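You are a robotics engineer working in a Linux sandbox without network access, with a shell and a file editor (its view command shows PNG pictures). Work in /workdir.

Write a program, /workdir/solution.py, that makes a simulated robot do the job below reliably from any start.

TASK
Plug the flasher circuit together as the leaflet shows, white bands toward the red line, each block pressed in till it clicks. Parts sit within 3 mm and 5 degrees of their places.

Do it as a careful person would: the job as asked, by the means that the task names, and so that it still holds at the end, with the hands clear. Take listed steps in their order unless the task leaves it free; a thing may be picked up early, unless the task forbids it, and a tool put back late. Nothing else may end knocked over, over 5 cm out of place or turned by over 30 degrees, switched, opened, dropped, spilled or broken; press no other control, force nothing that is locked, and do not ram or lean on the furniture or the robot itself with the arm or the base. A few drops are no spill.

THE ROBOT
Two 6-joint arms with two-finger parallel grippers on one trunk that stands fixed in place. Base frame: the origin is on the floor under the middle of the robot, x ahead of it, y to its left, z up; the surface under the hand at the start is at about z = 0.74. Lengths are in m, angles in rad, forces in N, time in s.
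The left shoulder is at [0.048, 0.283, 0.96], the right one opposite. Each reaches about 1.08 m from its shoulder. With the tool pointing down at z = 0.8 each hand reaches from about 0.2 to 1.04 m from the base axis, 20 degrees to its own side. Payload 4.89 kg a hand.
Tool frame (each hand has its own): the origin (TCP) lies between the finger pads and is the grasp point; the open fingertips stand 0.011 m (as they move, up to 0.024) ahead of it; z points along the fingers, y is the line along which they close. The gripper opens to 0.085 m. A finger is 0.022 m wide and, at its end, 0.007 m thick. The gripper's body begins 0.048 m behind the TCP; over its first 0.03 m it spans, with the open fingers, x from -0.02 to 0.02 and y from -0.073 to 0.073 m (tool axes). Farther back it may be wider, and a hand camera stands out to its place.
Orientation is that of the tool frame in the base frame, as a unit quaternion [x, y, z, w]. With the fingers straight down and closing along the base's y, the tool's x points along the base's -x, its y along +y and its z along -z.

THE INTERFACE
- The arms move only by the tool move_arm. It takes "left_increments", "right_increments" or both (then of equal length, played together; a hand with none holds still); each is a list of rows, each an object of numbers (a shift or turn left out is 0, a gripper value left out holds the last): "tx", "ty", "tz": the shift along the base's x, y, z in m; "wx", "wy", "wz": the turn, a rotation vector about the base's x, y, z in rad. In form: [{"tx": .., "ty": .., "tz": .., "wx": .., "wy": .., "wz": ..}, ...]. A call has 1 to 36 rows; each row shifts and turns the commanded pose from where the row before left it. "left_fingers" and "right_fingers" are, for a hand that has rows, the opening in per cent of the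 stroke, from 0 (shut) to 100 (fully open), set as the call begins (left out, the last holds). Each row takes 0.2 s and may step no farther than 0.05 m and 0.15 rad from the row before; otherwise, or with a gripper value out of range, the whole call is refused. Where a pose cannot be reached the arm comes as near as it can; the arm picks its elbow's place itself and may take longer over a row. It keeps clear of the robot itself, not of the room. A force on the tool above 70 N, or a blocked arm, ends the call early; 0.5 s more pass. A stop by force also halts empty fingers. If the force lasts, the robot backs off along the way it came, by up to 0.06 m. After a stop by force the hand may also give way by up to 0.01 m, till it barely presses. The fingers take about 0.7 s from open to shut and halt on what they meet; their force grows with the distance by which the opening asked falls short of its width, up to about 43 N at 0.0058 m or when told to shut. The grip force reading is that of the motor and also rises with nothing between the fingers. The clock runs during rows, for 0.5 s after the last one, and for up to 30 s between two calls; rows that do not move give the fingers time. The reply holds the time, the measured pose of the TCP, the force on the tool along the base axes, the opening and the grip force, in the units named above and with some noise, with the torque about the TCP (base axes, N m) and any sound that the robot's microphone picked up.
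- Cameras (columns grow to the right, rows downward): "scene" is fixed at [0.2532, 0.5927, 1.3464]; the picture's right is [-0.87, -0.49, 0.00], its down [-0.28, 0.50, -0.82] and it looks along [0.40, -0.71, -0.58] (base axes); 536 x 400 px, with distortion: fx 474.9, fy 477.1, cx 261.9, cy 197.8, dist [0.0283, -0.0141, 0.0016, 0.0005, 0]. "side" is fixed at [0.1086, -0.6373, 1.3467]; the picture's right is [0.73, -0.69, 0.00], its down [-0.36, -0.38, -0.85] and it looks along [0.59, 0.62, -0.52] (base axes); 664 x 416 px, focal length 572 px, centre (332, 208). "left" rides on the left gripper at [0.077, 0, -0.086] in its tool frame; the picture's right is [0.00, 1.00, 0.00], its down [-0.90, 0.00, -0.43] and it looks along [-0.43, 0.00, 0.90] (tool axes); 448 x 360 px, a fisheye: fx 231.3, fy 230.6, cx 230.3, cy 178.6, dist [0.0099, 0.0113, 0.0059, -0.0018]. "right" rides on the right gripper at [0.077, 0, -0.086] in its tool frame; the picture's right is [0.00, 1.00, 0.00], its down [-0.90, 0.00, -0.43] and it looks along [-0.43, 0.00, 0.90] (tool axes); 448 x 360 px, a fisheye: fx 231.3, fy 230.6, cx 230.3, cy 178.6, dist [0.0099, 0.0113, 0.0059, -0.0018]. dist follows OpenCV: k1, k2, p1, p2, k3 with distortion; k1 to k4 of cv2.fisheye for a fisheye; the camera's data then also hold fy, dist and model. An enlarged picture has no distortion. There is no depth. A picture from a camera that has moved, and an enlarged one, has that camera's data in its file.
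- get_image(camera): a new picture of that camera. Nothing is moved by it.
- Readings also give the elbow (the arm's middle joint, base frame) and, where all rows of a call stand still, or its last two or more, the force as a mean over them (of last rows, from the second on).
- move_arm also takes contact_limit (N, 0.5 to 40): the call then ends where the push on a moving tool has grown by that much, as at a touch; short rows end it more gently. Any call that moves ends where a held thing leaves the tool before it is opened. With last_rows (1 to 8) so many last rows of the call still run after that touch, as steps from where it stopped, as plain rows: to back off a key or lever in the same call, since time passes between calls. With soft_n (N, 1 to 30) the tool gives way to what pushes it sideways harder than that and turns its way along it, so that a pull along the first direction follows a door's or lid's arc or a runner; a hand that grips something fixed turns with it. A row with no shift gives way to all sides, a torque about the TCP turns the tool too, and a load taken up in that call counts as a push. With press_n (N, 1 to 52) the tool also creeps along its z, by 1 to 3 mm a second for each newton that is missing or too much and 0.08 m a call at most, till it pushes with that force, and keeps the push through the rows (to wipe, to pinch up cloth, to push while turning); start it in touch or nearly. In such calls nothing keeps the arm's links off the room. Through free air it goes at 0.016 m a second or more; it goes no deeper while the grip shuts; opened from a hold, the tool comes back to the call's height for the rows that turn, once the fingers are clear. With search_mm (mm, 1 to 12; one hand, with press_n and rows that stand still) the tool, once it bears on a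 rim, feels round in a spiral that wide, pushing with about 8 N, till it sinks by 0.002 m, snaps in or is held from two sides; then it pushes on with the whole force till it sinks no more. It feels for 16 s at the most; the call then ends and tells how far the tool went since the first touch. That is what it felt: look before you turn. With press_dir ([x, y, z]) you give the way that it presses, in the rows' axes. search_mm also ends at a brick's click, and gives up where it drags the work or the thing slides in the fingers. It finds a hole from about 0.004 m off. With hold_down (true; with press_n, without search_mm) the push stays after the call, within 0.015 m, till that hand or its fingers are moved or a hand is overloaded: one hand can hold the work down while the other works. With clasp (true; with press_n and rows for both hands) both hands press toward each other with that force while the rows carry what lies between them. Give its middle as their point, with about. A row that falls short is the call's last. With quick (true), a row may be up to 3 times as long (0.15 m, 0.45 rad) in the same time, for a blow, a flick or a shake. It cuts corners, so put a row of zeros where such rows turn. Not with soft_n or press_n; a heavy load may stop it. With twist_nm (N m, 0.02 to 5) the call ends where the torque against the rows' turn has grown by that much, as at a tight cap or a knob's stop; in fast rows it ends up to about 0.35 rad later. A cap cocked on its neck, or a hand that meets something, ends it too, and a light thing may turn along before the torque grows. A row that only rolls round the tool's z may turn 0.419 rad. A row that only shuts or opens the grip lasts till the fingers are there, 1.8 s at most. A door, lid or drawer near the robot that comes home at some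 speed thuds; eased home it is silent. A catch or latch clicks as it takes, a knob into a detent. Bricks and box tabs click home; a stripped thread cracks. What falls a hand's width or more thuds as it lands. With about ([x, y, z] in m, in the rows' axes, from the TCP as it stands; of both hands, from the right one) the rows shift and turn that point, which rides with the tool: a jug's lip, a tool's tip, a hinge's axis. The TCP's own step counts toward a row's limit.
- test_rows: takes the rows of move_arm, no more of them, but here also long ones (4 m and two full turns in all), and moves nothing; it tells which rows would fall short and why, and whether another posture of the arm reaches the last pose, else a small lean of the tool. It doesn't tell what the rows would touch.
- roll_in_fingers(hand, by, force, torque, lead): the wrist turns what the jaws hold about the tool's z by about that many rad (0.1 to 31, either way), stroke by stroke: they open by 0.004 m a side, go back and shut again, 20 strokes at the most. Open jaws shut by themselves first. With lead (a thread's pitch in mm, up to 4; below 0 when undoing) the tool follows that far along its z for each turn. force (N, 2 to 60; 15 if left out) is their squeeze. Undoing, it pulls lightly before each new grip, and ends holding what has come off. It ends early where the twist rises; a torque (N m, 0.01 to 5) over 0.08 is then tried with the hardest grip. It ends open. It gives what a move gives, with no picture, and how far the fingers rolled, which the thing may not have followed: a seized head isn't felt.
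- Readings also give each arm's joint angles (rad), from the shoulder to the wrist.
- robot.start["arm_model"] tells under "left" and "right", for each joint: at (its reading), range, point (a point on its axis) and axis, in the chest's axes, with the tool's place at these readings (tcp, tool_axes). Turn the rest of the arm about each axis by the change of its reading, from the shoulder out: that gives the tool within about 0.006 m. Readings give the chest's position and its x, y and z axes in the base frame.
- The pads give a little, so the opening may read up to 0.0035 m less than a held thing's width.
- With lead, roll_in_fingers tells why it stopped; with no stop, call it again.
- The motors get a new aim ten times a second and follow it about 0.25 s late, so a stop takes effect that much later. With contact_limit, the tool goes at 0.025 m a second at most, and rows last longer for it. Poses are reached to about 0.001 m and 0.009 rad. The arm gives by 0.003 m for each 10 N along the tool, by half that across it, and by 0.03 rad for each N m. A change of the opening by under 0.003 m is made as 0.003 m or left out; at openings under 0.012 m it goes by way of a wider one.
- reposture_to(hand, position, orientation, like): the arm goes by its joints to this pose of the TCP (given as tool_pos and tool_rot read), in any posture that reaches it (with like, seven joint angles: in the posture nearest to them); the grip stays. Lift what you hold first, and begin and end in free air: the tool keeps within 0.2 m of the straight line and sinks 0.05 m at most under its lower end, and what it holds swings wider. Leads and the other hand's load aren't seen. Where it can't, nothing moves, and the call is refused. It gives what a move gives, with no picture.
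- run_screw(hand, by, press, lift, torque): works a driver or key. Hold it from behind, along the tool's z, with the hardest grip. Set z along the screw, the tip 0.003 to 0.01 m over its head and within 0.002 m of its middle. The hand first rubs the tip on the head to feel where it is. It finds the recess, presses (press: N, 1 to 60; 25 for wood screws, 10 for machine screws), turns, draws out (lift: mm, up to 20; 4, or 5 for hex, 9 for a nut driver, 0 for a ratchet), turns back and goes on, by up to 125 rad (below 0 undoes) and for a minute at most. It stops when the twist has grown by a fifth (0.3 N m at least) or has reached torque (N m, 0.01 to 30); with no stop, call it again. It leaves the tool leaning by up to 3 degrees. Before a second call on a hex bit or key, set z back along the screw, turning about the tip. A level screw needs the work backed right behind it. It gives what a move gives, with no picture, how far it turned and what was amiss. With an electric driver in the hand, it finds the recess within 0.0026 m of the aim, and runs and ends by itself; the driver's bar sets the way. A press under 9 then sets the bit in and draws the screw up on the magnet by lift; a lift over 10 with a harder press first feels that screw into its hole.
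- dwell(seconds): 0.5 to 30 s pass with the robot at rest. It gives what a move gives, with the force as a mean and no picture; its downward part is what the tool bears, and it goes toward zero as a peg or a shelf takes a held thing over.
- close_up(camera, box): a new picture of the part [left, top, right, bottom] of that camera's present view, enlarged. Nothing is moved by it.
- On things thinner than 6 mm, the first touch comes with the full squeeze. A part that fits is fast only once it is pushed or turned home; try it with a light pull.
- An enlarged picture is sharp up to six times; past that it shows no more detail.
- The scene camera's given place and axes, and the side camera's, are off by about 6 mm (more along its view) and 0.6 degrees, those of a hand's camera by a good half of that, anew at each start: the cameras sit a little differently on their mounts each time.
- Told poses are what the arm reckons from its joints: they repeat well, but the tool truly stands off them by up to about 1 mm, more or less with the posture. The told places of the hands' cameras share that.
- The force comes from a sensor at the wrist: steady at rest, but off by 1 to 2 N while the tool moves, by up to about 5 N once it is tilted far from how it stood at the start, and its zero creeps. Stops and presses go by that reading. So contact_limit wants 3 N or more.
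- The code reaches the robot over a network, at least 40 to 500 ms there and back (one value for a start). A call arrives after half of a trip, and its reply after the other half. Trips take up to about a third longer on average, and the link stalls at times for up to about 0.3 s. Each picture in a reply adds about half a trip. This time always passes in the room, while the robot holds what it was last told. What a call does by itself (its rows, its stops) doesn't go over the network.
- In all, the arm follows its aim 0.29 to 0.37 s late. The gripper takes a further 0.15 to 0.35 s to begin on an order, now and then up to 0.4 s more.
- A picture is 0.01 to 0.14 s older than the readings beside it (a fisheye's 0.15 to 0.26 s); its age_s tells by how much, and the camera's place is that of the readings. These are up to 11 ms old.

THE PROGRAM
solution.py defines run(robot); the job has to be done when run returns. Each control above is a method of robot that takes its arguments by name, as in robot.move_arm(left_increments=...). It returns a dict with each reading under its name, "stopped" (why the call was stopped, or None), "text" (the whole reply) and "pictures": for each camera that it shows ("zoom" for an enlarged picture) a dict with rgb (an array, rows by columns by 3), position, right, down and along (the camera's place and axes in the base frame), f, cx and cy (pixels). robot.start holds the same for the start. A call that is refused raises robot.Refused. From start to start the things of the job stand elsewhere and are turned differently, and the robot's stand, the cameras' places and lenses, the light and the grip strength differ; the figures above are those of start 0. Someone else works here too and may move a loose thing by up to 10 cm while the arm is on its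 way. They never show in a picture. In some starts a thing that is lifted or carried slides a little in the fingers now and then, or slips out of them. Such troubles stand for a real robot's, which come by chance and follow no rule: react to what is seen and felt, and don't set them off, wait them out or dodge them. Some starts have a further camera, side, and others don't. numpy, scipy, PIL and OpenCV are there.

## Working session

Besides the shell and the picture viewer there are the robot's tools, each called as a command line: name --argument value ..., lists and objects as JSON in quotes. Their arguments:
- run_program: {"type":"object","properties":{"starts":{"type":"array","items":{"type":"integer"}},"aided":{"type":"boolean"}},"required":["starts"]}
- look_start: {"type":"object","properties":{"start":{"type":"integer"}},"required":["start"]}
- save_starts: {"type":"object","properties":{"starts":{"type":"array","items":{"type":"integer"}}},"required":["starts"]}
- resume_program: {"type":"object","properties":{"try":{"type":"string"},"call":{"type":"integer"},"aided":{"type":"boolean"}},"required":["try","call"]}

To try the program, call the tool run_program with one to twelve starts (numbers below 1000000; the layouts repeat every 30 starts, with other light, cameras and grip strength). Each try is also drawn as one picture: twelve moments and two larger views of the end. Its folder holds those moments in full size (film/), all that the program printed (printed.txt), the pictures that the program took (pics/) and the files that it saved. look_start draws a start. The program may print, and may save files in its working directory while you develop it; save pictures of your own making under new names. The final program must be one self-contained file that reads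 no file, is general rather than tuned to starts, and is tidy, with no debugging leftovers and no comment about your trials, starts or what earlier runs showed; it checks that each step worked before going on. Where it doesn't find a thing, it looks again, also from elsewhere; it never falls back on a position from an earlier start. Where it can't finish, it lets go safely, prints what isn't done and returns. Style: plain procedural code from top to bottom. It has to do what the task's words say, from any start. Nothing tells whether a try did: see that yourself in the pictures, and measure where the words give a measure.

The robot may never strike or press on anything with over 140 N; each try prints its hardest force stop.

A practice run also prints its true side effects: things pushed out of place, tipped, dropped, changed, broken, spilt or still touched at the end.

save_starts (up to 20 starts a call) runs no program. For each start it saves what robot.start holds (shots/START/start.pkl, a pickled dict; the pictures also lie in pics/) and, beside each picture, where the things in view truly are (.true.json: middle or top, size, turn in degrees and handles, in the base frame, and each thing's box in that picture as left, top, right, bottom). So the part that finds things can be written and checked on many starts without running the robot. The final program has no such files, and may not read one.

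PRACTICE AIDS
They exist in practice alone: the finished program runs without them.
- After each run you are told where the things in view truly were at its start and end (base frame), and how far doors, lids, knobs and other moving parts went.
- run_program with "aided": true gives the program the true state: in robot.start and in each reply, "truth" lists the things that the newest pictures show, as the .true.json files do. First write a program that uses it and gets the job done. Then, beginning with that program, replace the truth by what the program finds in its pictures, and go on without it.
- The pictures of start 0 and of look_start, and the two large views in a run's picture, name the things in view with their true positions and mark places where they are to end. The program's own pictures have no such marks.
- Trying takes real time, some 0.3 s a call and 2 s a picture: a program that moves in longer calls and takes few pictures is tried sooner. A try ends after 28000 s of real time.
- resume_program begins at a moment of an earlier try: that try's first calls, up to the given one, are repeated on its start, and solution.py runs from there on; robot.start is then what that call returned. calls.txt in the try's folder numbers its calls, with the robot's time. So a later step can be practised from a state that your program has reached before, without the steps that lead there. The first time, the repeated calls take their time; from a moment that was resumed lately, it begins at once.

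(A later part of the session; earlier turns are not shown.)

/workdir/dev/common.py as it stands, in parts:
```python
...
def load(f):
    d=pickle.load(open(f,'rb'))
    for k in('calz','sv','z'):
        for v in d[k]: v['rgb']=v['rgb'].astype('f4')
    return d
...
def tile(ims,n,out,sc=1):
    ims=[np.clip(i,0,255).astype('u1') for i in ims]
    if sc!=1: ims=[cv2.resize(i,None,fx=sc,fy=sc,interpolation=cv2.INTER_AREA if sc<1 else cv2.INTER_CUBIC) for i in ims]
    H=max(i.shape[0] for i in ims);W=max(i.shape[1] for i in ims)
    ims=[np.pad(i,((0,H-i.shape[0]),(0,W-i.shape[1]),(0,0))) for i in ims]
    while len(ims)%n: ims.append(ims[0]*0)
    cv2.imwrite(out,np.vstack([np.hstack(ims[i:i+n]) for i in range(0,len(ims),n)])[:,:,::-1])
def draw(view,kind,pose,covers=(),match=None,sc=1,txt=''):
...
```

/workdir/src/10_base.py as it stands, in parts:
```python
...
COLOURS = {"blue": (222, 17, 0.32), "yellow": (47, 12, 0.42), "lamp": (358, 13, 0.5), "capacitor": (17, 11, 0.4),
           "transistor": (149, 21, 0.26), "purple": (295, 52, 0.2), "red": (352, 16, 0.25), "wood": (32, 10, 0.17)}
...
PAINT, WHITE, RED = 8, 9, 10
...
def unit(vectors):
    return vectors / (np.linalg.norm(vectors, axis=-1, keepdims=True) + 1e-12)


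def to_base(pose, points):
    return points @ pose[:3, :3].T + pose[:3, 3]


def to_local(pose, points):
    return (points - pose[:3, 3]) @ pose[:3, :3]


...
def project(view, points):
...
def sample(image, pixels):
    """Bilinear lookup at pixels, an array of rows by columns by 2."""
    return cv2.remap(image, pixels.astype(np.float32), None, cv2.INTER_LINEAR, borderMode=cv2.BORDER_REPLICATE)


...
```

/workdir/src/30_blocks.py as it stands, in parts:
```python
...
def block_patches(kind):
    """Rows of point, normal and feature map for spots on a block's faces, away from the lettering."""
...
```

View /workdir/v/a.png

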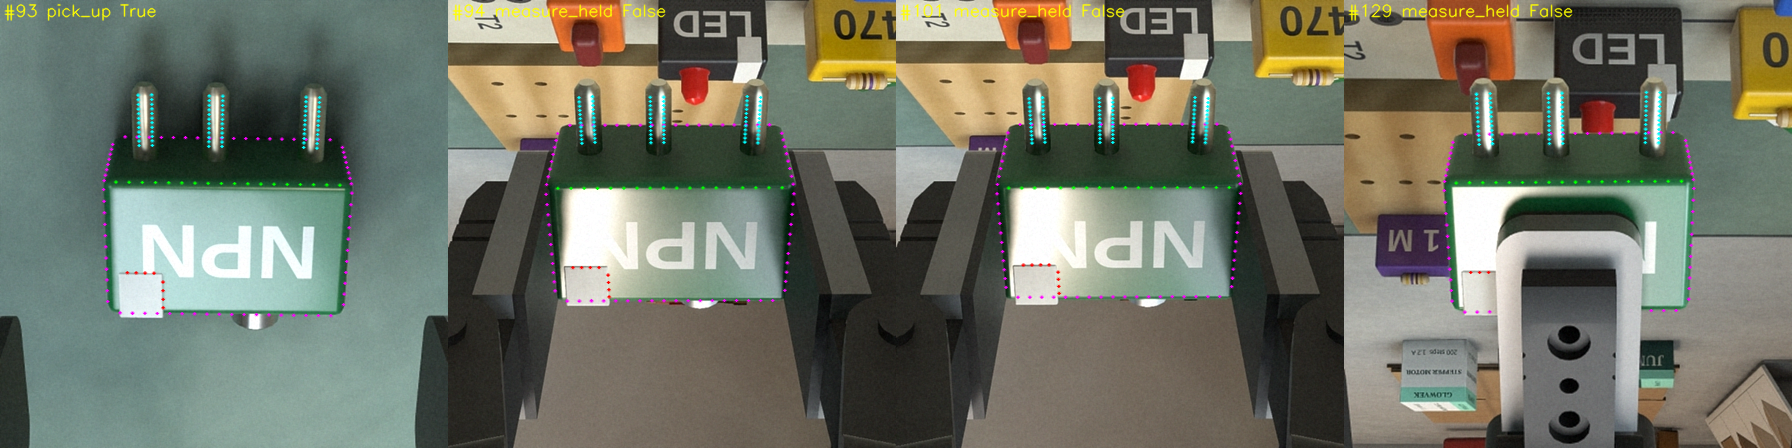

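View /workdir/v/b.png

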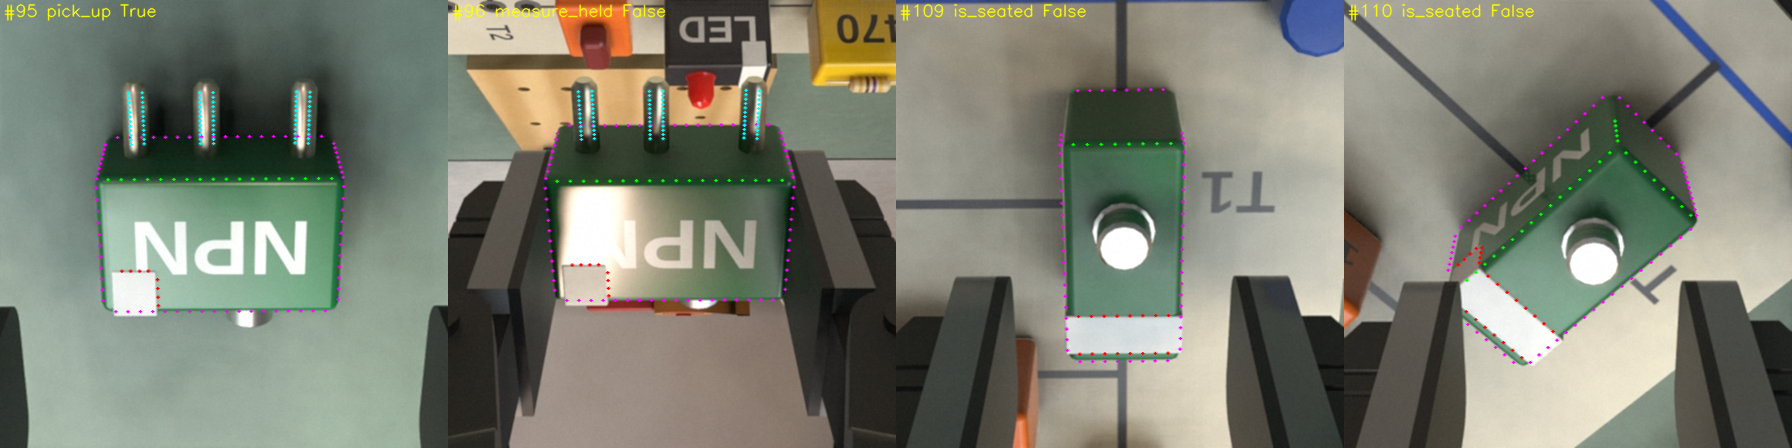

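```bash
cd /workdir; python3 - <<'E'
import re,glob,collections
A=collections.defaultdict(list)
for f in sorted(glob.glob('runs/01[45]_*/trace.txt')):
    for l in open(f):
        m=re.search(r'fit#(\d+) (\w+) (\w+) (\w+) (ok|NO) \[([^\]]*)\] \[([^\]]*)\] ?(.*)',l)
        if m:
            st=[float(x) for x in m[6].split(',')]
            if len(st)>3: A[(m[2],m[3])].append((st[3],st[0],st[2],m[5],f[5:16],m[1],m[8]))
for k in sorted(A):
    if k[0]=='identify':
        good=sorted(a for a in A[k] if a[2]>0.5 and a[1]>30)
        print(k,len(A[k]),len(good),[ (a[0],a[1],a[3],a[4][-2:],a[5]) for a in good[:6]])
        print('    rejected',[(a[0],a[1],a[2],a[4],a[5]) for a in A[k] if a[3]=='NO'][:12])
E
sed -n '/^\[487 /,/^\[522 /p' runs/015_start56/trace.txt | cut -c1-200; sed -n '/^\[665 /,/^\[735 /p' runs/015_start56/trace.txt | cut -c1-200;  sed -n '/^\[515 /,/^\[540 /p' runs/015_start48/trace.txt | cut -c1-200
```

```text
('identify', 'blue') 210 131 [(0.67, 57.0, 'ok', '50', '9'), (0.68, 32.02, 'ok', '40', '13'), (0.75, 65.73, 'ok', '45', '20'), (0.76, 65.58, 'ok', '45', '0'), (0.81, 61.48, 'ok', '49', '12'), (0.81, 65.31, 'ok', '32', '11')]
    rejected [(0.81, 16.36, 0.36, '014_start35', '2'), (0.82, 20.46, 0.35, '014_start35', '9'), (0.75, 8.09, 0.15, '014_start35', '19'), (0.76, 19.38, 0.4, '014_start35', '37'), (0.16, -4.64, 0.28, '014_start35', '38'), (0.62, 5.85, 0.27, '014_start35', '47'), (0.35, 1.75, 0.38, '014_start35', '48'), (0.58, 1.88, 0.22, '014_start35', '67'), (0.27, 3.88, 0.0, '014_start35', '68'), (0.0, -22.85, 0.0, '014_start37', '24'), (0.34, 2.0, 0.38, '014_start37', '81'), (0.87, 16.26, 0.32, '014_start39', '85')]
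('identify', 'capacitor') 115 109 [(0.01, 46.47, 'NO', '56', '71'), (0.01, 46.82, 'NO', '56', '70'), (0.12, 46.71, 'NO', '49', '78'), (0.15, 48.54, 'ok', '49', '80'), (0.16, 48.02, 'ok', '49', '79'), (0.16, 49.02, 'ok', '47', '86')]
    rejected [(0.08, 0.33, 0.28, '014_start35', '13'), (0.11, -3.41, 0.33, '014_start41', '12'), (0.08, -0.3, 0.31, '014_start45', '13'), (0.0, -29.18, 0.0, '014_start51', '74'), (0.01, 46.82, 0.97, '014_start56', '70'), (0.0, -29.18, 0.0, '014_start56', '83'), (0.16, -2.06, 0.34, '015_start47', '11'), (0.12, 46.71, 0.91, '015_start49', '78'), (0.01, 46.47, 0.95, '015_start56', '71')]
('identify', 'lamp') 141 93 [(0.92, 62.98, 'ok', '41', '64'), (0.95, 73.72, 'ok', '36', '10'), (0.96, 57.83, 'ok', '56', '62'), (0.96, 119.32, 'ok', '48', '2'), (0.97, 93.65, 'ok', '45', '1'), (0.98, 57.52, 'ok', '56', '63')]
    rejected [(0.79, 18.11, 0.21, '014_start35', '6'), (0.94, 20.92, 0.24, '014_start35', '7'), (0.87, 22.96, 0.25, '014_start39', '4'), (0.77, 17.21, 0.25, '014_start39', '5'), (0.73, 12.46, 0.24, '014_start41', '3'), (0.91, 18.41, 0.22, '014_start41', '4'), (0.0, -18.79, 0.02, '014_start41', '62'), (0.85, 19.54, 0.26, '014_start43', '4'), (0.82, 9.52, 0.2, '014_start43', '5'), (0.75, 23.09, 0.26, '014_start45', '4'), (0.79, 17.66, 0.27, '014_start45', '5'), (0.92, 13.52, 0.27, '014_start49', '5')]
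('identify', 'purple') 46 44 [(0.71, 49.76, 'ok', '37', '2'), (0.73, 61.03, 'ok', '48', '1'), (0.79, 34.6, 'ok', '41', '1'), (0.8, 42.83, 'ok', '39', '9'), (0.85, 47.67, 'ok', '49', '2'), (0.88, 48.03, 'ok', '45', '2')]
    rejected []
('identify', 'transistor') 119 112 [(0.03, 65.88, 'NO', '47', '101'), (0.09, 66.47, 'NO', '56', '124'), (0.1, 68.02, 'NO', '56', '106'), (0.1, 68.29, 'NO', '56', '89'), (0.11, 67.49, 'NO', '56', '98'), (0.12, 67.51, 'NO', '56', '120')]
    rejected [(0.0, -22.42, 0.29, '014_start39', '86'), (0.0, -26.97, 0.03, '014_start39', '88'), (0.92, 22.65, 0.1, '014_start41', '90'), (0.03, 65.88, 0.73, '015_start47', '101'), (0.1, 68.29, 0.7, '015_start56', '89'), (0.11, 67.49, 0.71, '015_start56', '98'), (0.1, 68.02, 0.73, '015_start56', '106'), (0.14, 67.58, 0.72, '015_start56', '113'), (0.12, 67.51, 0.72, '015_start56', '120'), (0.14, 60.98, 0.75, '015_start56', '121'), (0.09, 66.47, 0.7, '015_start56', '124')]
('identify', 'yellow') 131 99 [(0.0, 44.75, 'NO', '56', '44'), (0.01, 44.8, 'NO', '56', '38'), (0.13, 51.93, 'NO', '47', '51'), (0.14, 52.24, 'NO', '47', '45'), (0.18, 46.64, 'ok', '56', '47'), (0.2, 48.95, 'ok', '56', '35')]
    rejected [(0.14, 12.48, 0.49, '014_start35', '12'), (0.58, 4.79, 0.16, '014_start37', '46'), (0.75, 14.48, 0.35, '014_start41', '91'), (0.15, 11.46, 0.48, '014_start43', '13'), (0.44, 6.39, 0.27, '014_start45', '78'), (0.07, 12.69, 0.63, '014_start49', '13'), (0.11, -0.46, 0.25, '014_start50', '13'), (0.08, 1.24, 0.47, '014_start50', '14'), (0.49, 5.28, 0.25, '014_start50', '90'), (0.49, 8.17, 0.3, '014_start56', '8'), (0.13, 8.12, 0.35, '014_start56', '12'), (0.07, -2.0, 0.4, '014_start56', '13')]
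[487 840] PUT_DOWN None [0.0479, 0.0459] [[-0.4, -0.7, -1.5], [0.9, 0.1, -0.4]]
[494 848]  fit#96 identify transistor left ok [96.55, 64.27, 0.66, 0.64, 0.88] [97.0, 61.0] [560.0, 20.0, 773.0] up [0.0, -1.0, -0.0]
[512 873]  fit#97 identify yellow right NO [5.37, 36.32, 0.54, 0.08, 0.02] [5.0, 5.0] [856.0, -57.0, 764.0] up [-0.0, -0.0, 1.0]
[518 882] survey ['purple', 'purple', 'transistor', 'transistor'] 2 4 0.396 ('773.0, 44.0, 740.0', 2.0)
[521 899]  fit#98 identify transistor left NO [67.49, 53.51, 0.71, 0.11, 0.88] [67.0, 27.0] [561.0, 20.0, 773.0] up [0.0, -1.0, -0.0]
[524 906]  fit#99 identify transistor left ok [68.98, 55.51, 0.77, 0.25, 0.75] [69.0, 28.0] [561.0, 20.0, 773.0] up [-0.0, -1.0, 0.0]
[525 906] GRASP ('transistor', 'left', 'ends', [0.0, 0.0, 18.5], 50.0)
[529 917]  fit#100 pick_up transistor left ok [95.71, 70.08, 0.77, 0.52, 0.92] [163.0, 81.0] d [-0.3, 0.8, 0.1] [0.0, 0.2, 0.3]
[537 933]  fit#101 measure_held transistor left NO [73.73, 62.24, 0.68, 0.13, 0.92] [74.0, 54.0] hold [-1.3, -0.1, 20.6] [-0.0, 4.3, 0.0]
[537 933] HAND_OVER False [0.0381, 0.0459] [[-2.7, 0.6, -1.8], [0.7, 0.2, -0.3]]
[540 937]  fit#102 measure_held transistor left NO [73.49, 62.07, 0.68, 0.13, 0.92] [73.0, 51.0] hold [-1.3, -0.1, 20.6] [-0.0, 4.2, 0.0]
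[540 937] HAND_OVER False [0.0381, 0.0459] [[-2.8, 0.7, -1.5], [0.6, 0.4, -0.2]]
[544 948]   move left {'contact_limit': 3.0} [0.5616, 0.0207, 0.7912] [-0.1, -0.4, -0.3] 0.0381 heard None stopped in row 3 (left hand): the force on the tool changed by as much as was asked; the comm
[546 952] PUT_DOWN None [0.0479, 0.0459] [[-0.3, -0.5, -1.8], [0.5, 0.3, -0.1]]
[553 960]  fit#103 identify transistor left ok [98.5, 66.59, 0.69, 0.62, 0.88] [99.0, 61.0] [560.0, 21.0, 773.0] up [0.0, -1.0, -0.0]
[558 969]  fit#104 identify lamp left NO [11.26, 30.92, 0.28, 0.8, 0.24] [11.0, 11.0] [838.0, 133.0, 749.0] up [0.0, -1.0, -0.0]
[572 989]  fit#105 identify yellow right NO [2.31, 26.44, 0.39, 0.14, 0.47] [2.0, -1.0] [871.0, -56.0, 749.0] up [0.0, -1.0, 0.0]
[578 998] survey ['purple', 'purple', 'transistor', 'transistor'] 2 4 0.396 ('773.0, 44.0, 740.0', 2.0)
[581 1014]  fit#106 identify transistor left NO [68.02, 55.01, 0.73, 0.1, 0.86] [68.0, 26.0] [561.0, 21.0, 773.0] up [-0.0, -1.0, -0.0]
[584 1022]  fit#107 identify transistor left ok [64.95, 53.28, 0.76, 0.19, 0.73] [65.0, 27.0] [561.0, 20.0, 773.0] up [0.0, -1.0, 0.0]
[585 1022] GRASP ('transistor', 'left', 'ends', [0.0, 0.0, 18.5], 50.0)
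[589 1033]  fit#108 pick_up transistor left ok [94.93, 68.32, 0.75, 0.57, 0.91] [166.0, 85.0] d [-0.4, 1.0, 0.3] [-0.3, 0.7, 0.1]
[597 1049]  fit#109 measure_held transistor left NO [72.57, 61.03, 0.67, 0.12, 0.92] [73.0, 53.0] hold [-1.1, -0.1, 20.3] [-0.0, 3.9, 0.0]
[597 1049] HAND_OVER False [0.0381, 0.0459] [[-2.7, 1.0, -1.8], [0.5, 0.1, -0.1]]
[600 1053]  fit#110 measure_held transistor left NO [72.78, 61.34, 0.67, 0.13, 0.92] [73.0, 54.0] hold [-1.2, -0.1, 20.3] [-0.0, 3.9, 0.0]
[600 1053] HAND_OVER False [0.0381, 0.0459] [[-2.9, 1.4, -2.0], [0.4, 0.2, 0.0]]
[604 1063]   move left {'contact_limit': 3.0} [0.5619, 0.0208, 0.7905] [0.0, -0.1, -0.5] 0.0381 heard None stopped in row 3 (left hand): the force on the tool changed by as much as was asked; the comm
[606 1068] PUT_DOWN None [0.0479, 0.0459] [[0.0, 0.0, -1.9], [0.7, 0.0, -0.2]]
[613 1075]  fit#111 identify transistor left ok [98.19, 65.09, 0.67, 0.64, 0.89] [98.0, 64.0] [560.0, 21.0, 773.0] up [0.0, -1.0, -0.0]
[631 1101]  fit#112 identify yellow right NO [3.53, 35.31, 0.5, 0.08, -1.0] [4.0, 3.0] [845.0, -59.0, 764.0] up [0.0, 0.0, 1.0]
[637 1111] survey ['purple', 'purple', 'transistor', 'transistor'] 2 4 0.396 ('773.0, 44.0, 740.0', 2.0)
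[640 1127]  fit#113 identify transistor left NO [67.58, 54.07, 0.72, 0.14, 0.85] [68.0, 22.0] [561.0, 21.0, 773.0] up [0.0, -1.0, -0.0]
[643 1134]  fit#114 identify transistor left ok [68.21, 58.39, 0.74, 0.23, 0.74] [68.0, 27.0] [561.0, 20.0, 773.0] up [0.0, -1.0, 0.0]
[644 1134] GRASP ('transistor', 'left', 'ends', [0.0, 0.0, 18.5], 50.0)
[648 1144]  fit#115 pick_up transistor left ok [93.98, 67.79, 0.74, 0.55, 0.91] [169.0, 77.0] d [-0.4, 1.0, 0.2] [-0.2, 0.5, 0.0]
[656 1160]  fit#116 measure_held transistor left NO [76.83, 65.08, 0.71, 0.12, 0.93] [77.0, 54.0] hold [-1.9, -0.1, 20.5] [-0.0, 4.1, 0.0]
[656 1160] HAND_OVER False [0.0381, 0.0459] [[-2.6, 0.9, -1.8], [0.7, -0.1, -0.4]]
[659 1164]  fit#117 measure_held transistor left NO [76.72, 65.11, 0.71, 0.12, 0.92] [77.0, 53.0] hold [-2.0, -0.1, 20.5] [-0.0, 4.0, 0.0]
[659 1164] HAND_OVER False [0.0381, 0.0459] [[-3.0, 1.0, -2.0], [0.9, -0.1, -0.4]]
[663 1174]   move left {'contact_limit': 3.0} [0.5618, 0.0206, 0.791] [0.3, -0.2, -0.6] 0.0381 heard None stopped in row 3 (left hand): the force on the tool changed by as much as was asked; the comma
[665 1179] PUT_DOWN None [0.0479, 0.0459] [[0.2, -0.1, -1.0], [0.8, 0.1, 0.0]]
[672 1186]  fit#118 identify transistor left ok [94.15, 62.08, 0.64, 0.62, 0.89] [94.0, 56.0] [561.0, 20.0, 773.0] up [-0.0, -1.0, 0.0]
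[690 1213]  fit#119 identify yellow right NO [-0.34, 25.04, 0.39, 0.11, 0.48] [-0.0, -3.0] [854.0, -55.0, 756.0] up [-1.0, 0.0, -0.0]
[696 1222] survey ['purple', 'purple', 'transistor', 'transistor'] 2 4 0.396 ('773.0, 44.0, 740.0', 2.0)
[699 1238]  fit#120 identify transistor left NO [67.51, 53.92, 0.72, 0.12, 0.86] [68.0, 28.0] [562.0, 20.0, 773.0] up [0.0, -1.0, -0.0]
[702 1246]  fit#121 identify transistor left NO [60.98, 47.83, 0.75, 0.14, 0.74] [61.0, 26.0] [562.0, 20.0, 773.0] up [0.0, -1.0, -0.0]
[703 1246] INSPECT None transistor [561.1, 20.4, 773.0]
[706 1252]  fit#122 identify transistor left ok [94.55, 62.13, 0.64, 0.63, 0.89] [95.0, 53.0] [561.0, 20.0, 773.0] up [-0.0, -1.0, 0.0]
[724 1279]  fit#123 identify yellow right NO [-0.85, 30.05, 0.43, 0.09, 0.32] [-1.0, -1.0] [852.0, -57.0, 756.0] up [-1.0, -0.0, 0.0]
[730 1288] survey ['purple', 'purple', 'transistor', 'transistor'] 2 4 0.396 ('773.0, 44.0, 740.0', 2.0)
[733 1305]  fit#124 identify transistor left NO [66.47, 52.98, 0.7, 0.09, 0.88] [66.0, 17.0] [562.0, 20.0, 773.0] up [-0.0, -1.0, -0.0]
[736 1312]  fit#125 identify transistor left ok [65.93, 55.05, 0.72, 0.23, 0.74] [66.0, 24.0] [562.0, 20.0, 773.0] up [0.0, -1.0, 0.0]
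[737 1312] GRASP ('transistor', 'left', 'ends', [0.0, 0.0, 18.5], 50.0)
[741 1323]  fit#126 pick_up transistor left ok [90.77, 65.74, 0.72, 0.53, 0.9] [155.0, 87.0] d [-0.2, 0.6, 0.2] [0.0, 0.5, -0.1]
[749 1339]  fit#127 measure_held transistor left ok [75.64, 64.03, 0.7, 0.17, 0.9] [76.0, 53.0] hold [-1.5, -0.2, 19.9] [-0.0, 3.5, -0.0]
[756 1351]  fit#128 hand_over transistor right ok [54.97, 55.13, 0.76, 0.64, -1.0] [55.0] d [0.1, -2.6, -0.1] [0.0, 0.1, 0.0]
[761 1359]  fit#129 measure_held transistor left NO [69.61, 53.07, 0.74, 0.14, 0.92] [70.0, 57.0] hold [-0.2, -1.5, 17.5] [0.0, 0.3, 0.0]
[766 1374]  fit#130 measure_held transistor right ok [69.72, 64.92, 0.65, 0.96, -1.0] [70.0, 25.0] hold [-0.0, -0.2, 17.8] [0.0, 0.0, -0.0]
[767 1374]  panel True 159 185 [627.0, 20.8, 764.1] -90.32
[769 1376]  fit#131 measure_held transistor right ok [71.08, 66.16, 0.66, 0.97, -1.0] [71.0, 25.0] hold [-0.1, -0.2, 17.9] [0.0, 0.0, -0.0]
[770 1376]  panel True 141 150 [627.1, 20.9, 764.0] -90.36
[772 1378]   move right {'press_n': 22.0, 'press_dir': [0.0, 0.0, -1.0]} [0.5681, -0.0693, 0.7944] [-6.3, -6.5, 23.8] 0.0179 heard snap None
[772 1381] PRESS True [-0.5, -0.5, 0.5]
[777 1388]  fit#132 is_seated transistor right ok [71.35, 77.33, 0.85, 0.51, -1.0] [71.0, 18.0] d [-0.9, -0.4, 0.2] [0.0, 0.1, -0.1]
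[777 1388] PLUG True ['R3', 'R2', 'R4', 'R1', 'D1', 'D2', 'C1', 'C2', 'T2']
[780 1397]  fit#133 identify transistor right ok [91.07, 56.04, 0.75, 0.96, 0.97] [91.0, 46.0] [712.0, -164.0, 749.0] up [0.0, -1.0, 0.0]
[781 1397] GRASP ('transistor', 'right', 'ends', [0.0, 0.0, 18.5], 50.0)
[785 1407]  fit#134 pick_up transistor right ok [83.61, 90.1, 0.81, 0.69, 0.74] [173.0, 61.0] d [-0.1, 0.4, -0.3] [-0.3, -0.0, 0.0]
[793 1423]  fit#135 measure_held transistor right ok [116.11, 96.27, 0.86, 0.98, 0.55] [116.0, 76.0] hold [-0.6, 0.1, 19.6] [0.0, -0.2, -0.0]
[799 1434]  fit#136 hand_over transistor left ok [67.49, 67.18, 0.9, 0.72, -1.0] [67.0] d [0.9, -1.4, -0.0] [-0.0, 0.0, 0.0]
[804 1441]  fit#137 measure_held transistor right ok [65.52, 47.86, 0.95, 0.81, 0.7] [66.0, 25.0] hold [1.3, 1.3, 16.9] [0.0, -0.4, -0.0]
[809 1453]  fit#138 measure_held transistor left ok [50.58, 64.17, 0.64, 0.36, -1.0] [51.0, 6.0] hold [1.3, -0.2, 16.2] [-0.0, -0.4, -0.0]
[810 1453]  panel True 141 150 [626.4, 19.7, 763.8] -90.63
[812 1455]  fit#139 measure_held transistor left ok [44.86, 61.54, 0.61, 0.26, -1.0] [45.0, -2.0] hold [1.3, -0.0, 16.4] [0.0, -0.4, -0.0]
[813 1455]  panel True 130 139 [626.5, 19.8, 763.9] -90.63
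[815 1456]  fit#140 measure_held transistor left ok [46.95, 64.02, 0.64, 0.25, -1.0] [47.0, -4.0] hold [1.2, -0.0, 16.2] [0.0, -0.4, -0.0]
[816 1456]  panel True 133 142 [626.6, 19.8, 764.2] -90.59
[817 1456]   move left {'contact_limit': 8.0} [0.5713, 0.1105, 0.8027] [-0.2, 0.3, -1.5] 0.0179 heard None stopped in row 2 (left hand): the force on the tool changed by as much as was asked; the comm
[818 1458]   move left {'press_n': 22.0, 'press_dir': [0.0, 0.0, -1.0], 'search_mm': 4.0} [0.5695, 0.1108, 0.7925] [0.4, -0.3, 1.5] 0.0179 heard snap stopped in row 8 (left hand): it sank and bears ag
[818 1466] PRESS True [-1.0, 0.5, 0.0]
[823 1473]  fit#141 is_seated transistor left ok [57.89, 70.14, 0.77, 0.3, -1.0] [58.0, 12.0] d [-0.4, -0.0, -0.6] [-0.0, 0.1, 0.3]
[823 1473] PLUG True ['R3', 'R2', 'R4', 'R1', 'D1', 'D2', 'C1', 'C2', 'T2', 'T1']
[665 1179] PUT_DOWN None [0.0479, 0.0459] [[0.2, -0.1, -1.0], [0.8, 0.1, 0.0]]
[672 1186]  fit#118 identify transistor left ok [94.15, 62.08, 0.64, 0.62, 0.89] [94.0, 56.0] [561.0, 20.0, 773.0] up [-0.0, -1.0, 0.0]
[690 1213]  fit#119 identify yellow right NO [-0.34, 25.04, 0.39, 0.11, 0.48] [-0.0, -3.0] [854.0, -55.0, 756.0] up [-1.0, 0.0, -0.0]
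[696 1222] survey ['purple', 'purple', 'transistor', 'transistor'] 2 4 0.396 ('773.0, 44.0, 740.0', 2.0)
[699 1238]  fit#120 identify transistor left NO [67.51, 53.92, 0.72, 0.12, 0.86] [68.0, 28.0] [562.0, 20.0, 773.0] up [0.0, -1.0, -0.0]
[702 1246]  fit#121 identify transistor left NO [60.98, 47.83, 0.75, 0.14, 0.74] [61.0, 26.0] [562.0, 20.0, 773.0] up [0.0, -1.0, -0.0]
[703 1246] INSPECT None transistor [561.1, 20.4, 773.0]
[706 1252]  fit#122 identify transistor left ok [94.55, 62.13, 0.64, 0.63, 0.89] [95.0, 53.0] [561.0, 20.0, 773.0] up [-0.0, -1.0, 0.0]
[724 1279]  fit#123 identify yellow right NO [-0.85, 30.05, 0.43, 0.09, 0.32] [-1.0, -1.0] [852.0, -57.0, 756.0] up [-1.0, -0.0, 0.0]
[730 1288] survey ['purple', 'purple', 'transistor', 'transistor'] 2 4 0.396 ('773.0, 44.0, 740.0', 2.0)
[733 1305]  fit#124 identify transistor left NO [66.47, 52.98, 0.7, 0.09, 0.88] [66.0, 17.0] [562.0, 20.0, 773.0] up [-0.0, -1.0, -0.0]
[736 1312]  fit#125 identify transistor left ok [65.93, 55.05, 0.72, 0.23, 0.74] [66.0, 24.0] [562.0, 20.0, 773.0] up [0.0, -1.0, 0.0]
[737 1312] GRASP ('transistor', 'left', 'ends', [0.0, 0.0, 18.5], 50.0)
[741 1323]  fit#126 pick_up transistor left ok [90.77, 65.74, 0.72, 0.53, 0.9] [155.0, 87.0] d [-0.2, 0.6, 0.2] [0.0, 0.5, -0.1]
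[749 1339]  fit#127 measure_held transistor left ok [75.64, 64.03, 0.7, 0.17, 0.9] [76.0, 53.0] hold [-1.5, -0.2, 19.9] [-0.0, 3.5, -0.0]
[756 1351]  fit#128 hand_over transistor right ok [54.97, 55.13, 0.76, 0.64, -1.0] [55.0] d [0.1, -2.6, -0.1] [0.0, 0.1, 0.0]
[761 1359]  fit#129 measure_held transistor left NO [69.61, 53.07, 0.74, 0.14, 0.92] [70.0, 57.0] hold [-0.2, -1.5, 17.5] [0.0, 0.3, 0.0]
[766 1374]  fit#130 measure_held transistor right ok [69.72, 64.92, 0.65, 0.96, -1.0] [70.0, 25.0] hold [-0.0, -0.2, 17.8] [0.0, 0.0, -0.0]
[767 1374]  panel True 159 185 [627.0, 20.8, 764.1] -90.32
[769 1376]  fit#131 measure_held transistor right ok [71.08, 66.16, 0.66, 0.97, -1.0] [71.0, 25.0] hold [-0.1, -0.2, 17.9] [0.0, 0.0, -0.0]
[770 1376]  panel True 141 150 [627.1, 20.9, 764.0] -90.36
[772 1378]   move right {'press_n': 22.0, 'press_dir': [0.0, 0.0, -1.0]} [0.5681, -0.0693, 0.7944] [-6.3, -6.5, 23.8] 0.0179 heard snap None
[772 1381] PRESS True [-0.5, -0.5, 0.5]
[777 1388]  fit#132 is_seated transistor right ok [71.35, 77.33, 0.85, 0.51, -1.0] [71.0, 18.0] d [-0.9, -0.4, 0.2] [0.0, 0.1, -0.1]
[777 1388] PLUG True ['R3', 'R2', 'R4', 'R1', 'D1', 'D2', 'C1', 'C2', 'T2']
[780 1397]  fit#133 identify transistor right ok [91.07, 56.04, 0.75, 0.96, 0.97] [91.0, 46.0] [712.0, -164.0, 749.0] up [0.0, -1.0, 0.0]
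[781 1397] GRASP ('transistor', 'right', 'ends', [0.0, 0.0, 18.5], 50.0)
[785 1407]  fit#134 pick_up transistor right ok [83.61, 90.1, 0.81, 0.69, 0.74] [173.0, 61.0] d [-0.1, 0.4, -0.3] [-0.3, -0.0, 0.0]
[793 1423]  fit#135 measure_held transistor right ok [116.11, 96.27, 0.86, 0.98, 0.55] [116.0, 76.0] hold [-0.6, 0.1, 19.6] [0.0, -0.2, -0.0]
[799 1434]  fit#136 hand_over transistor left ok [67.49, 67.18, 0.9, 0.72, -1.0] [67.0] d [0.9, -1.4, -0.0] [-0.0, 0.0, 0.0]
[804 1441]  fit#137 measure_held transistor right ok [65.52, 47.86, 0.95, 0.81, 0.7] [66.0, 25.0] hold [1.3, 1.3, 16.9] [0.0, -0.4, -0.0]
[809 1453]  fit#138 measure_held transistor left ok [50.58, 64.17, 0.64, 0.36, -1.0] [51.0, 6.0] hold [1.3, -0.2, 16.2] [-0.0, -0.4, -0.0]
[810 1453]  panel True 141 150 [626.4, 19.7, 763.8] -90.63
[812 1455]  fit#139 measure_held transistor left ok [44.86, 61.54, 0.61, 0.26, -1.0] [45.0, -2.0] hold [1.3, -0.0, 16.4] [0.0, -0.4, -0.0]
[813 1455]  panel True 130 139 [626.5, 19.8, 763.9] -90.63
[815 1456]  fit#140 measure_held transistor left ok [46.95, 64.02, 0.64, 0.25, -1.0] [47.0, -4.0] hold [1.2, -0.0, 16.2] [0.0, -0.4, -0.0]
[816 1456]  panel True 133 142 [626.6, 19.8, 764.2] -90.59
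[817 1456]   move left {'contact_limit': 8.0} [0.5713, 0.1105, 0.8027] [-0.2, 0.3, -1.5] 0.0179 heard None stopped in row 2 (left hand): the force on the tool changed by as much as was asked; the comm
[818 1458]   move left {'press_n': 22.0, 'press_dir': [0.0, 0.0, -1.0], 'search_mm': 4.0} [0.5695, 0.1108, 0.7925] [0.4, -0.3, 1.5] 0.0179 heard snap stopped in row 8 (left hand): it sank and bears ag
[818 1466] PRESS True [-1.0, 0.5, 0.0]
[823 1473]  fit#141 is_seated transistor left ok [57.89, 70.14, 0.77, 0.3, -1.0] [58.0, 12.0] d [-0.4, -0.0, -0.6] [-0.0, 0.1, 0.3]
[823 1473] PLUG True ['R3', 'R2', 'R4', 'R1', 'D1', 'D2', 'C1', 'C2', 'T2', 'T1']
```

```bash
cd /workdir; python3 - <<'E'
exec(open('dev/common.py').read())
ims=[]
for run,ids in (('015_start56',(71,44,98,124)),('015_start49',(78,)),('015_start47',(51,101,86))):
    L=pickle.load(open(f'runs/{run}/log.pkl','rb'))
    print(run,L['job']['white'])
    for i in ids:
        f=L['fits'][i]; v=dict(f['views'][0]); v['rgb']=v['rgb'].astype('f4')
        ims.append(draw(v,f['kind'],None,txt=run[-2:]+'#%d %s'%(i,f['kind'])))
tile(ims,4,'v/a.png',0.9)
E
```

```text
015_start56 {'left': array([1.0087, 1.0287, 0.9611], dtype=float32), 'right': array([1.0411, 1.0257, 0.9341], dtype=float32)}
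015_start49 {'left': array([1.0142, 1.0457, 0.9397], dtype=float32), 'right': array([1.0007, 1.0523, 0.9467], dtype=float32)}
015_start47 {'left': array([1.0388, 1.0198, 0.9416], dtype=float32), 'right': array([1.0458, 1.0324, 0.9209], dtype=float32)}
```

View /workdir/v/a.png

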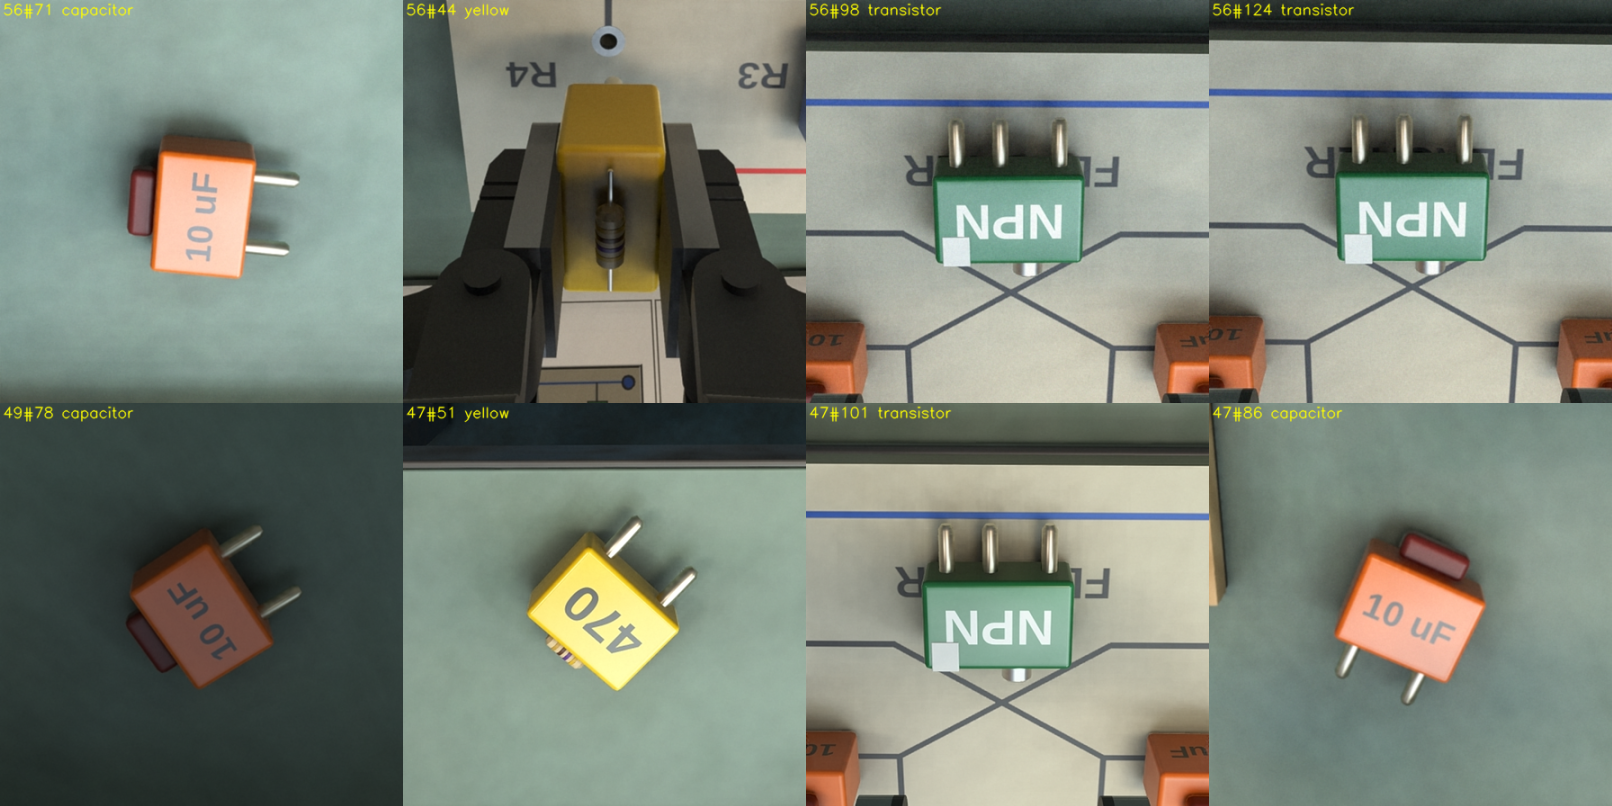

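```bash
cd /workdir; cat > dev/t30.py <<'E'
exec(open('dev/common.py').read())
import re,collections
R=collections.defaultdict(list)
for d in sorted(glob.glob('runs/01[45]_*')):
    if not os.path.exists(d+'/log.pkl'): continue
    L=pickle.load(open(d+'/log.pkl','rb')); job=L['job']
    st={}
    for l in open(d+'/trace.txt'):
        m=re.search(r'fit#(\d+) (\w+) (\w+) (\w+) (ok|NO) \[([^\]]*)\]',l)
        if m: st[int(m[1])]=[float(x) for x in m[6].split(',')]
    for i,f in enumerate(L['fits']):
        s=st[i]
        if f['who']!='identify' or len(s)<4 or f['kind']=='lamp': continue
        v=f['views'][0]; rgb=v['rgb'].astype('f4')/job['white'][v['hand']]+6
        P=block_patches(f['kind']); P=P[P[:,6]==PAINT]; eye=to_local(f['pose'],v['pose'][:3,3])
        P=P[np.sum(P[:,3:6]*unit(eye-P[:,:3]),1)>0.25]
        c=sample(cv2.GaussianBlur(rgb.astype('f4'),(0,0),.7),project(v,to_base(f['pose'],P[:,:3]))[None])
        h=cv2.cvtColor(c,cv2.COLOR_RGB2HSV)[0]
        mid=COLOURS[f['kind']][0]
        dh=(h[:,0]-mid+180)%360-180
        good=s[0]>15 and s[1]>15 and s[2]>(0.33 if s[0]>40 else 0.45)
        R[f['kind']].append((good,np.median(dh)+mid,np.median(h[:,1]),np.median(h[:,2]),s[0],s[2],s[3],d[5:],i))
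pickle.dump(R,open('v/hs.pkl','wb'))
for k,r in R.items():
    g=np.array([a[1:4] for a in r if a[0]])
    print(k,len(g),'hue',np.percentile(g[:,0],[0,2,10,50,90,98,100]).round(0),'sat',np.percentile(g[:,1],[0,2,10,50,90,100]).round(2))
    for a in sorted([a for a in r if a[0]],key=lambda a:a[6])[:7]: print('    ',np.round(a[1:7],2),a[7:])
E
python3 dev/t30.py
```

```text
capacitor 109 hue [ 4.  5. 11. 18. 21. 23. 24.] sat [0.2  0.29 0.38 0.63 0.82 0.83]
     [  6.68   0.21 250.85  46.82   0.97   0.01] ('014_start56', 70)
     [  7.8    0.2  250.49  46.47   0.95   0.01] ('015_start56', 71)
     [  5.34   0.38 120.49  46.71   0.91   0.12] ('015_start49', 78)
     [  5.04   0.38 116.68  48.54   0.9    0.15] ('015_start49', 80)
     [  6.74   0.38 157.27  61.4    0.95   0.16] ('015_start32', 76)
     [ 11.1    0.31 249.47  49.02   0.79   0.16] ('015_start47', 86)
     [  5.24   0.38 120.57  48.02   0.9    0.16] ('015_start49', 79)
blue 132 hue [208. 221. 223. 224. 225. 227. 230.] sat [0.38 0.43 0.49 0.57 0.71 0.76]
     [223.97   0.57 144.69  57.     0.75   0.67] ('014_start50', 9)
     [229.23   0.42 183.59  32.02   0.55   0.68] ('015_start40', 13)
     [208.16   0.38  48.88  18.14   0.47   0.73] ('014_start53', 93)
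     [224.5    0.57 171.48  65.73   0.75   0.75] ('014_start45', 20)
     [226.36   0.56 212.42  65.58   0.75   0.76] ('014_start45', 0)
     [229.55   0.49 136.19  65.31   0.87   0.81] ('015_start32', 11)
     [230.43   0.48 154.81  61.48   0.77   0.81] ('015_start49', 12)
yellow 99 hue [38. 40. 42. 46. 50. 54. 58.] sat [0.22 0.25 0.34 0.62 0.78 0.88]
     [ 54.42   0.22 258.14  44.75   0.98   0.  ] ('014_start56', 44)
     [ 49.3    0.25 253.98  44.8    0.96   0.01] ('015_start56', 38)
     [ 55.88   0.32 249.64  51.93   0.89   0.13] ('015_start47', 51)
     [ 54.03   0.33 249.56  52.24   0.91   0.14] ('015_start47', 45)
     [ 54.41   0.3  257.46  46.64   0.83   0.18] ('015_start56', 47)
     [ 48.9    0.33 257.17  48.95   0.86   0.2 ] ('014_start56', 35)
     [ 49.81   0.29 255.29  51.41   0.92   0.23] ('014_start56', 46)
purple 46 hue [257. 257. 270. 279. 302. 315. 334.] sat [0.28 0.28 0.3  0.39 0.46 0.48]
     [334.16   0.3   50.29  49.76   0.71   0.71] ('014_start37', 2)
     [312.6    0.29  72.94  61.03   0.84   0.73] ('015_start48', 1)
     [300.06   0.28  67.49  34.6    0.59   0.79] ('014_start41', 1)
     [268.12   0.47  94.63  42.83   0.64   0.8 ] ('014_start39', 9)
     [296.01   0.29  43.38  47.67   0.73   0.85] ('014_start49', 2)
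     [289.98   0.31  66.5   48.03   0.72   0.88] ('014_start45', 2)
     [299.19   0.28  45.03  51.46   0.77   0.88] ('015_start49', 3)
transistor 116 hue [136. 139. 143. 152. 167. 174. 178.] sat [0.22 0.23 0.25 0.4  0.55 0.69]
     [166.44   0.22 166.96  65.88   0.73   0.03] ('015_start47', 101)
     [168.06   0.25 160.22  66.47   0.7    0.09] ('015_start56', 124)
     [176.22   0.23 192.18  68.29   0.7    0.1 ] ('015_start56', 89)
     [167.18   0.25 169.53  68.02   0.73   0.1 ] ('015_start56', 106)
     [167.     0.24 161.67  67.49   0.71   0.11] ('015_start56', 98)
     [167.97   0.25 160.55  67.51   0.72   0.12] ('015_start56', 120)
     [167.59   0.25 165.56  67.58   0.72   0.14] ('015_start56', 113)
```

```bash
cd /workdir; grep -H "left the tool\|thud" runs/01[2-5]_*/trace.txt | sed -e 's/runs.//; s/.trace.txt//; s/stopped in row.*//' | cut -c1-150; echo; for r in 015_start47:129 015_start47:607; do sed -n "/^\[${r#*:} /,+8p" runs/${r%:*}/trace.txt | cut -c1-170; done; cat dev/ed.py
```

```text
013_start14:[90 189]   move left {} [0.6238, 0.2447, 0.8708] [0.5, -0.2, -0.1] 0.0 heard None 
014_start45:[104 198]   move right {'contact_limit': 8.0} [0.7888, -0.113, 0.8523] [0.0, 0.4, 0.4] 0.0 heard None 
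015_start47:[129 210]   move left {} [0.74, 0.1144, 0.8704] [0.9, 0.2, 0.2] 0.0 heard thud 
015_start47:[607 1059]   move right {} [0.5999, -0.4072, 0.871] [0.0, 1.0, -0.3] 0.0 heard None 

[129 210]   move left {} [0.74, 0.1144, 0.8704] [0.9, 0.2, 0.2] 0.0 heard thud stopped in row 5 (left hand): the held thing left the tool; the commanded pose is now the m
[129 212]   TRAVEL False left [665.8, -26.6, 856.4] [740.0, 114.4, 870.4]
[129 212] HAND_OVER False [0.0, 0.0459] [[0.9, 0.2, 0.2], [0.0, 0.0, -0.3]]
[133 215]  fit#26 identify blue left ok [62.11, 51.57, 0.78, 1.0, 0.88] [62.0, 33.0] [762.0, 131.0, 749.0] up [0.0, -1.0, -0.0]
[135 219]  fit#27 identify blue left ok [57.72, 41.74, 0.79, 0.99, 0.88] [58.0, 27.0] [762.0, 131.0, 749.0] up [0.0, -1.0, 0.0]
[136 219] GRASP ('blue', 'left', 'ends', [0.0, 0.0, 18.5], 44.0)
[140 227]  fit#28 pick_up blue left ok [66.17, 54.08, 0.92, 0.95, 0.82] [120.0, 69.0] d [0.2, 2.2, -0.8] [-1.1, 0.0, -0.0]
[148 244]  fit#29 measure_held blue left ok [61.25, 61.64, 0.94, 1.0, 0.42] [61.0, 34.0] hold [-1.1, -0.0, 18.8] [0.0, 2.2, -0.0]
[155 256]  fit#30 hand_over blue right ok [28.87, 38.55, 0.85, 0.66, -1.0] [29.0] d [-1.0, -0.3, 0.3] [-0.0, -0.0, -0.0]
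[607 1059]   move right {} [0.5999, -0.4072, 0.871] [0.0, 1.0, -0.3] 0.0 heard None stopped in row 4 (right hand): the held thing left the tool; the commanded pose is now
[607 1060]   TRAVEL False right [664.9, -53.6, 856.7] [599.9, -407.2, 871.0]
[607 1060] HAND_OVER False [0.0281, 0.0] [[-0.4, -1.0, 0.4], [0.0, 1.0, -0.3]]
[611 1065]  fit#114 identify transistor right ok [90.13, 62.71, 0.79, 0.71, 0.86] [90.0, 47.0] [599.0, -406.0, 749.0] up [-0.0, -1.0, -0.0]
[612 1065]  fit#115 identify transistor right ok [88.07, 60.81, 0.77, 0.7, 0.85] [88.0, 46.0] [599.0, -406.0, 749.0] up [-0.0, -1.0, 0.0]
[613 1065] GRASP ('transistor', 'right', 'ends', [0.0, 0.0, 18.5], 50.0)
[617 1079]  fit#116 pick_up transistor right ok [116.13, 75.16, 0.82, 0.92, 0.93] [186.0, 102.0] d [-0.2, 0.9, 0.9] [-0.0, 0.4, -0.1]
[625 1098]  fit#117 measure_held transistor right ok [83.55, 71.3, 0.78, 0.49, 0.71] [84.0, 62.0] hold [-0.8, -0.2, 18.8] [0.0, 2.6, -0.0]
[632 1111]  fit#118 hand_over transistor left ok [58.35, 58.68, 0.82, 0.67, -1.0] [58.0] d [-0.4, 0.4, -0.7] [0.0, 0.0, -0.1]
import re
def sub(path, old, new):
    s=open(path).read()
    assert s.count(old)==1, (path, s.count(old), old[:60])
    open(path,'w').write(s.replace(old,new))
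def put(path, name, text):
    s=open(path).read()+'\n\nX'
    m=re.search(r'(?:@functools.cache\n)?def %s\(.*?\n\n\n(?=\S)'%name, s, re.S)
    open(path,'w').write(s.replace(m.group(0),(text.strip('\n')+'\n\n\n') if text else '')[:-1].rstrip('\n')+'\n')
def ren(old,new):
    import glob
    for f in glob.glob('/workdir/src/*.py'):
        s=open(f).read(); open(f,'w').write(s.replace(old,new))
B,C,K,S,P,H,M,T=['/workdir/'+f for f in('src/10_base.py','src/20_calib.py','src/30_blocks.py','src/40_survey.py','src/50_plan.py','src/60_handle.py','src/70_main.py','dev/trace.py')]
```

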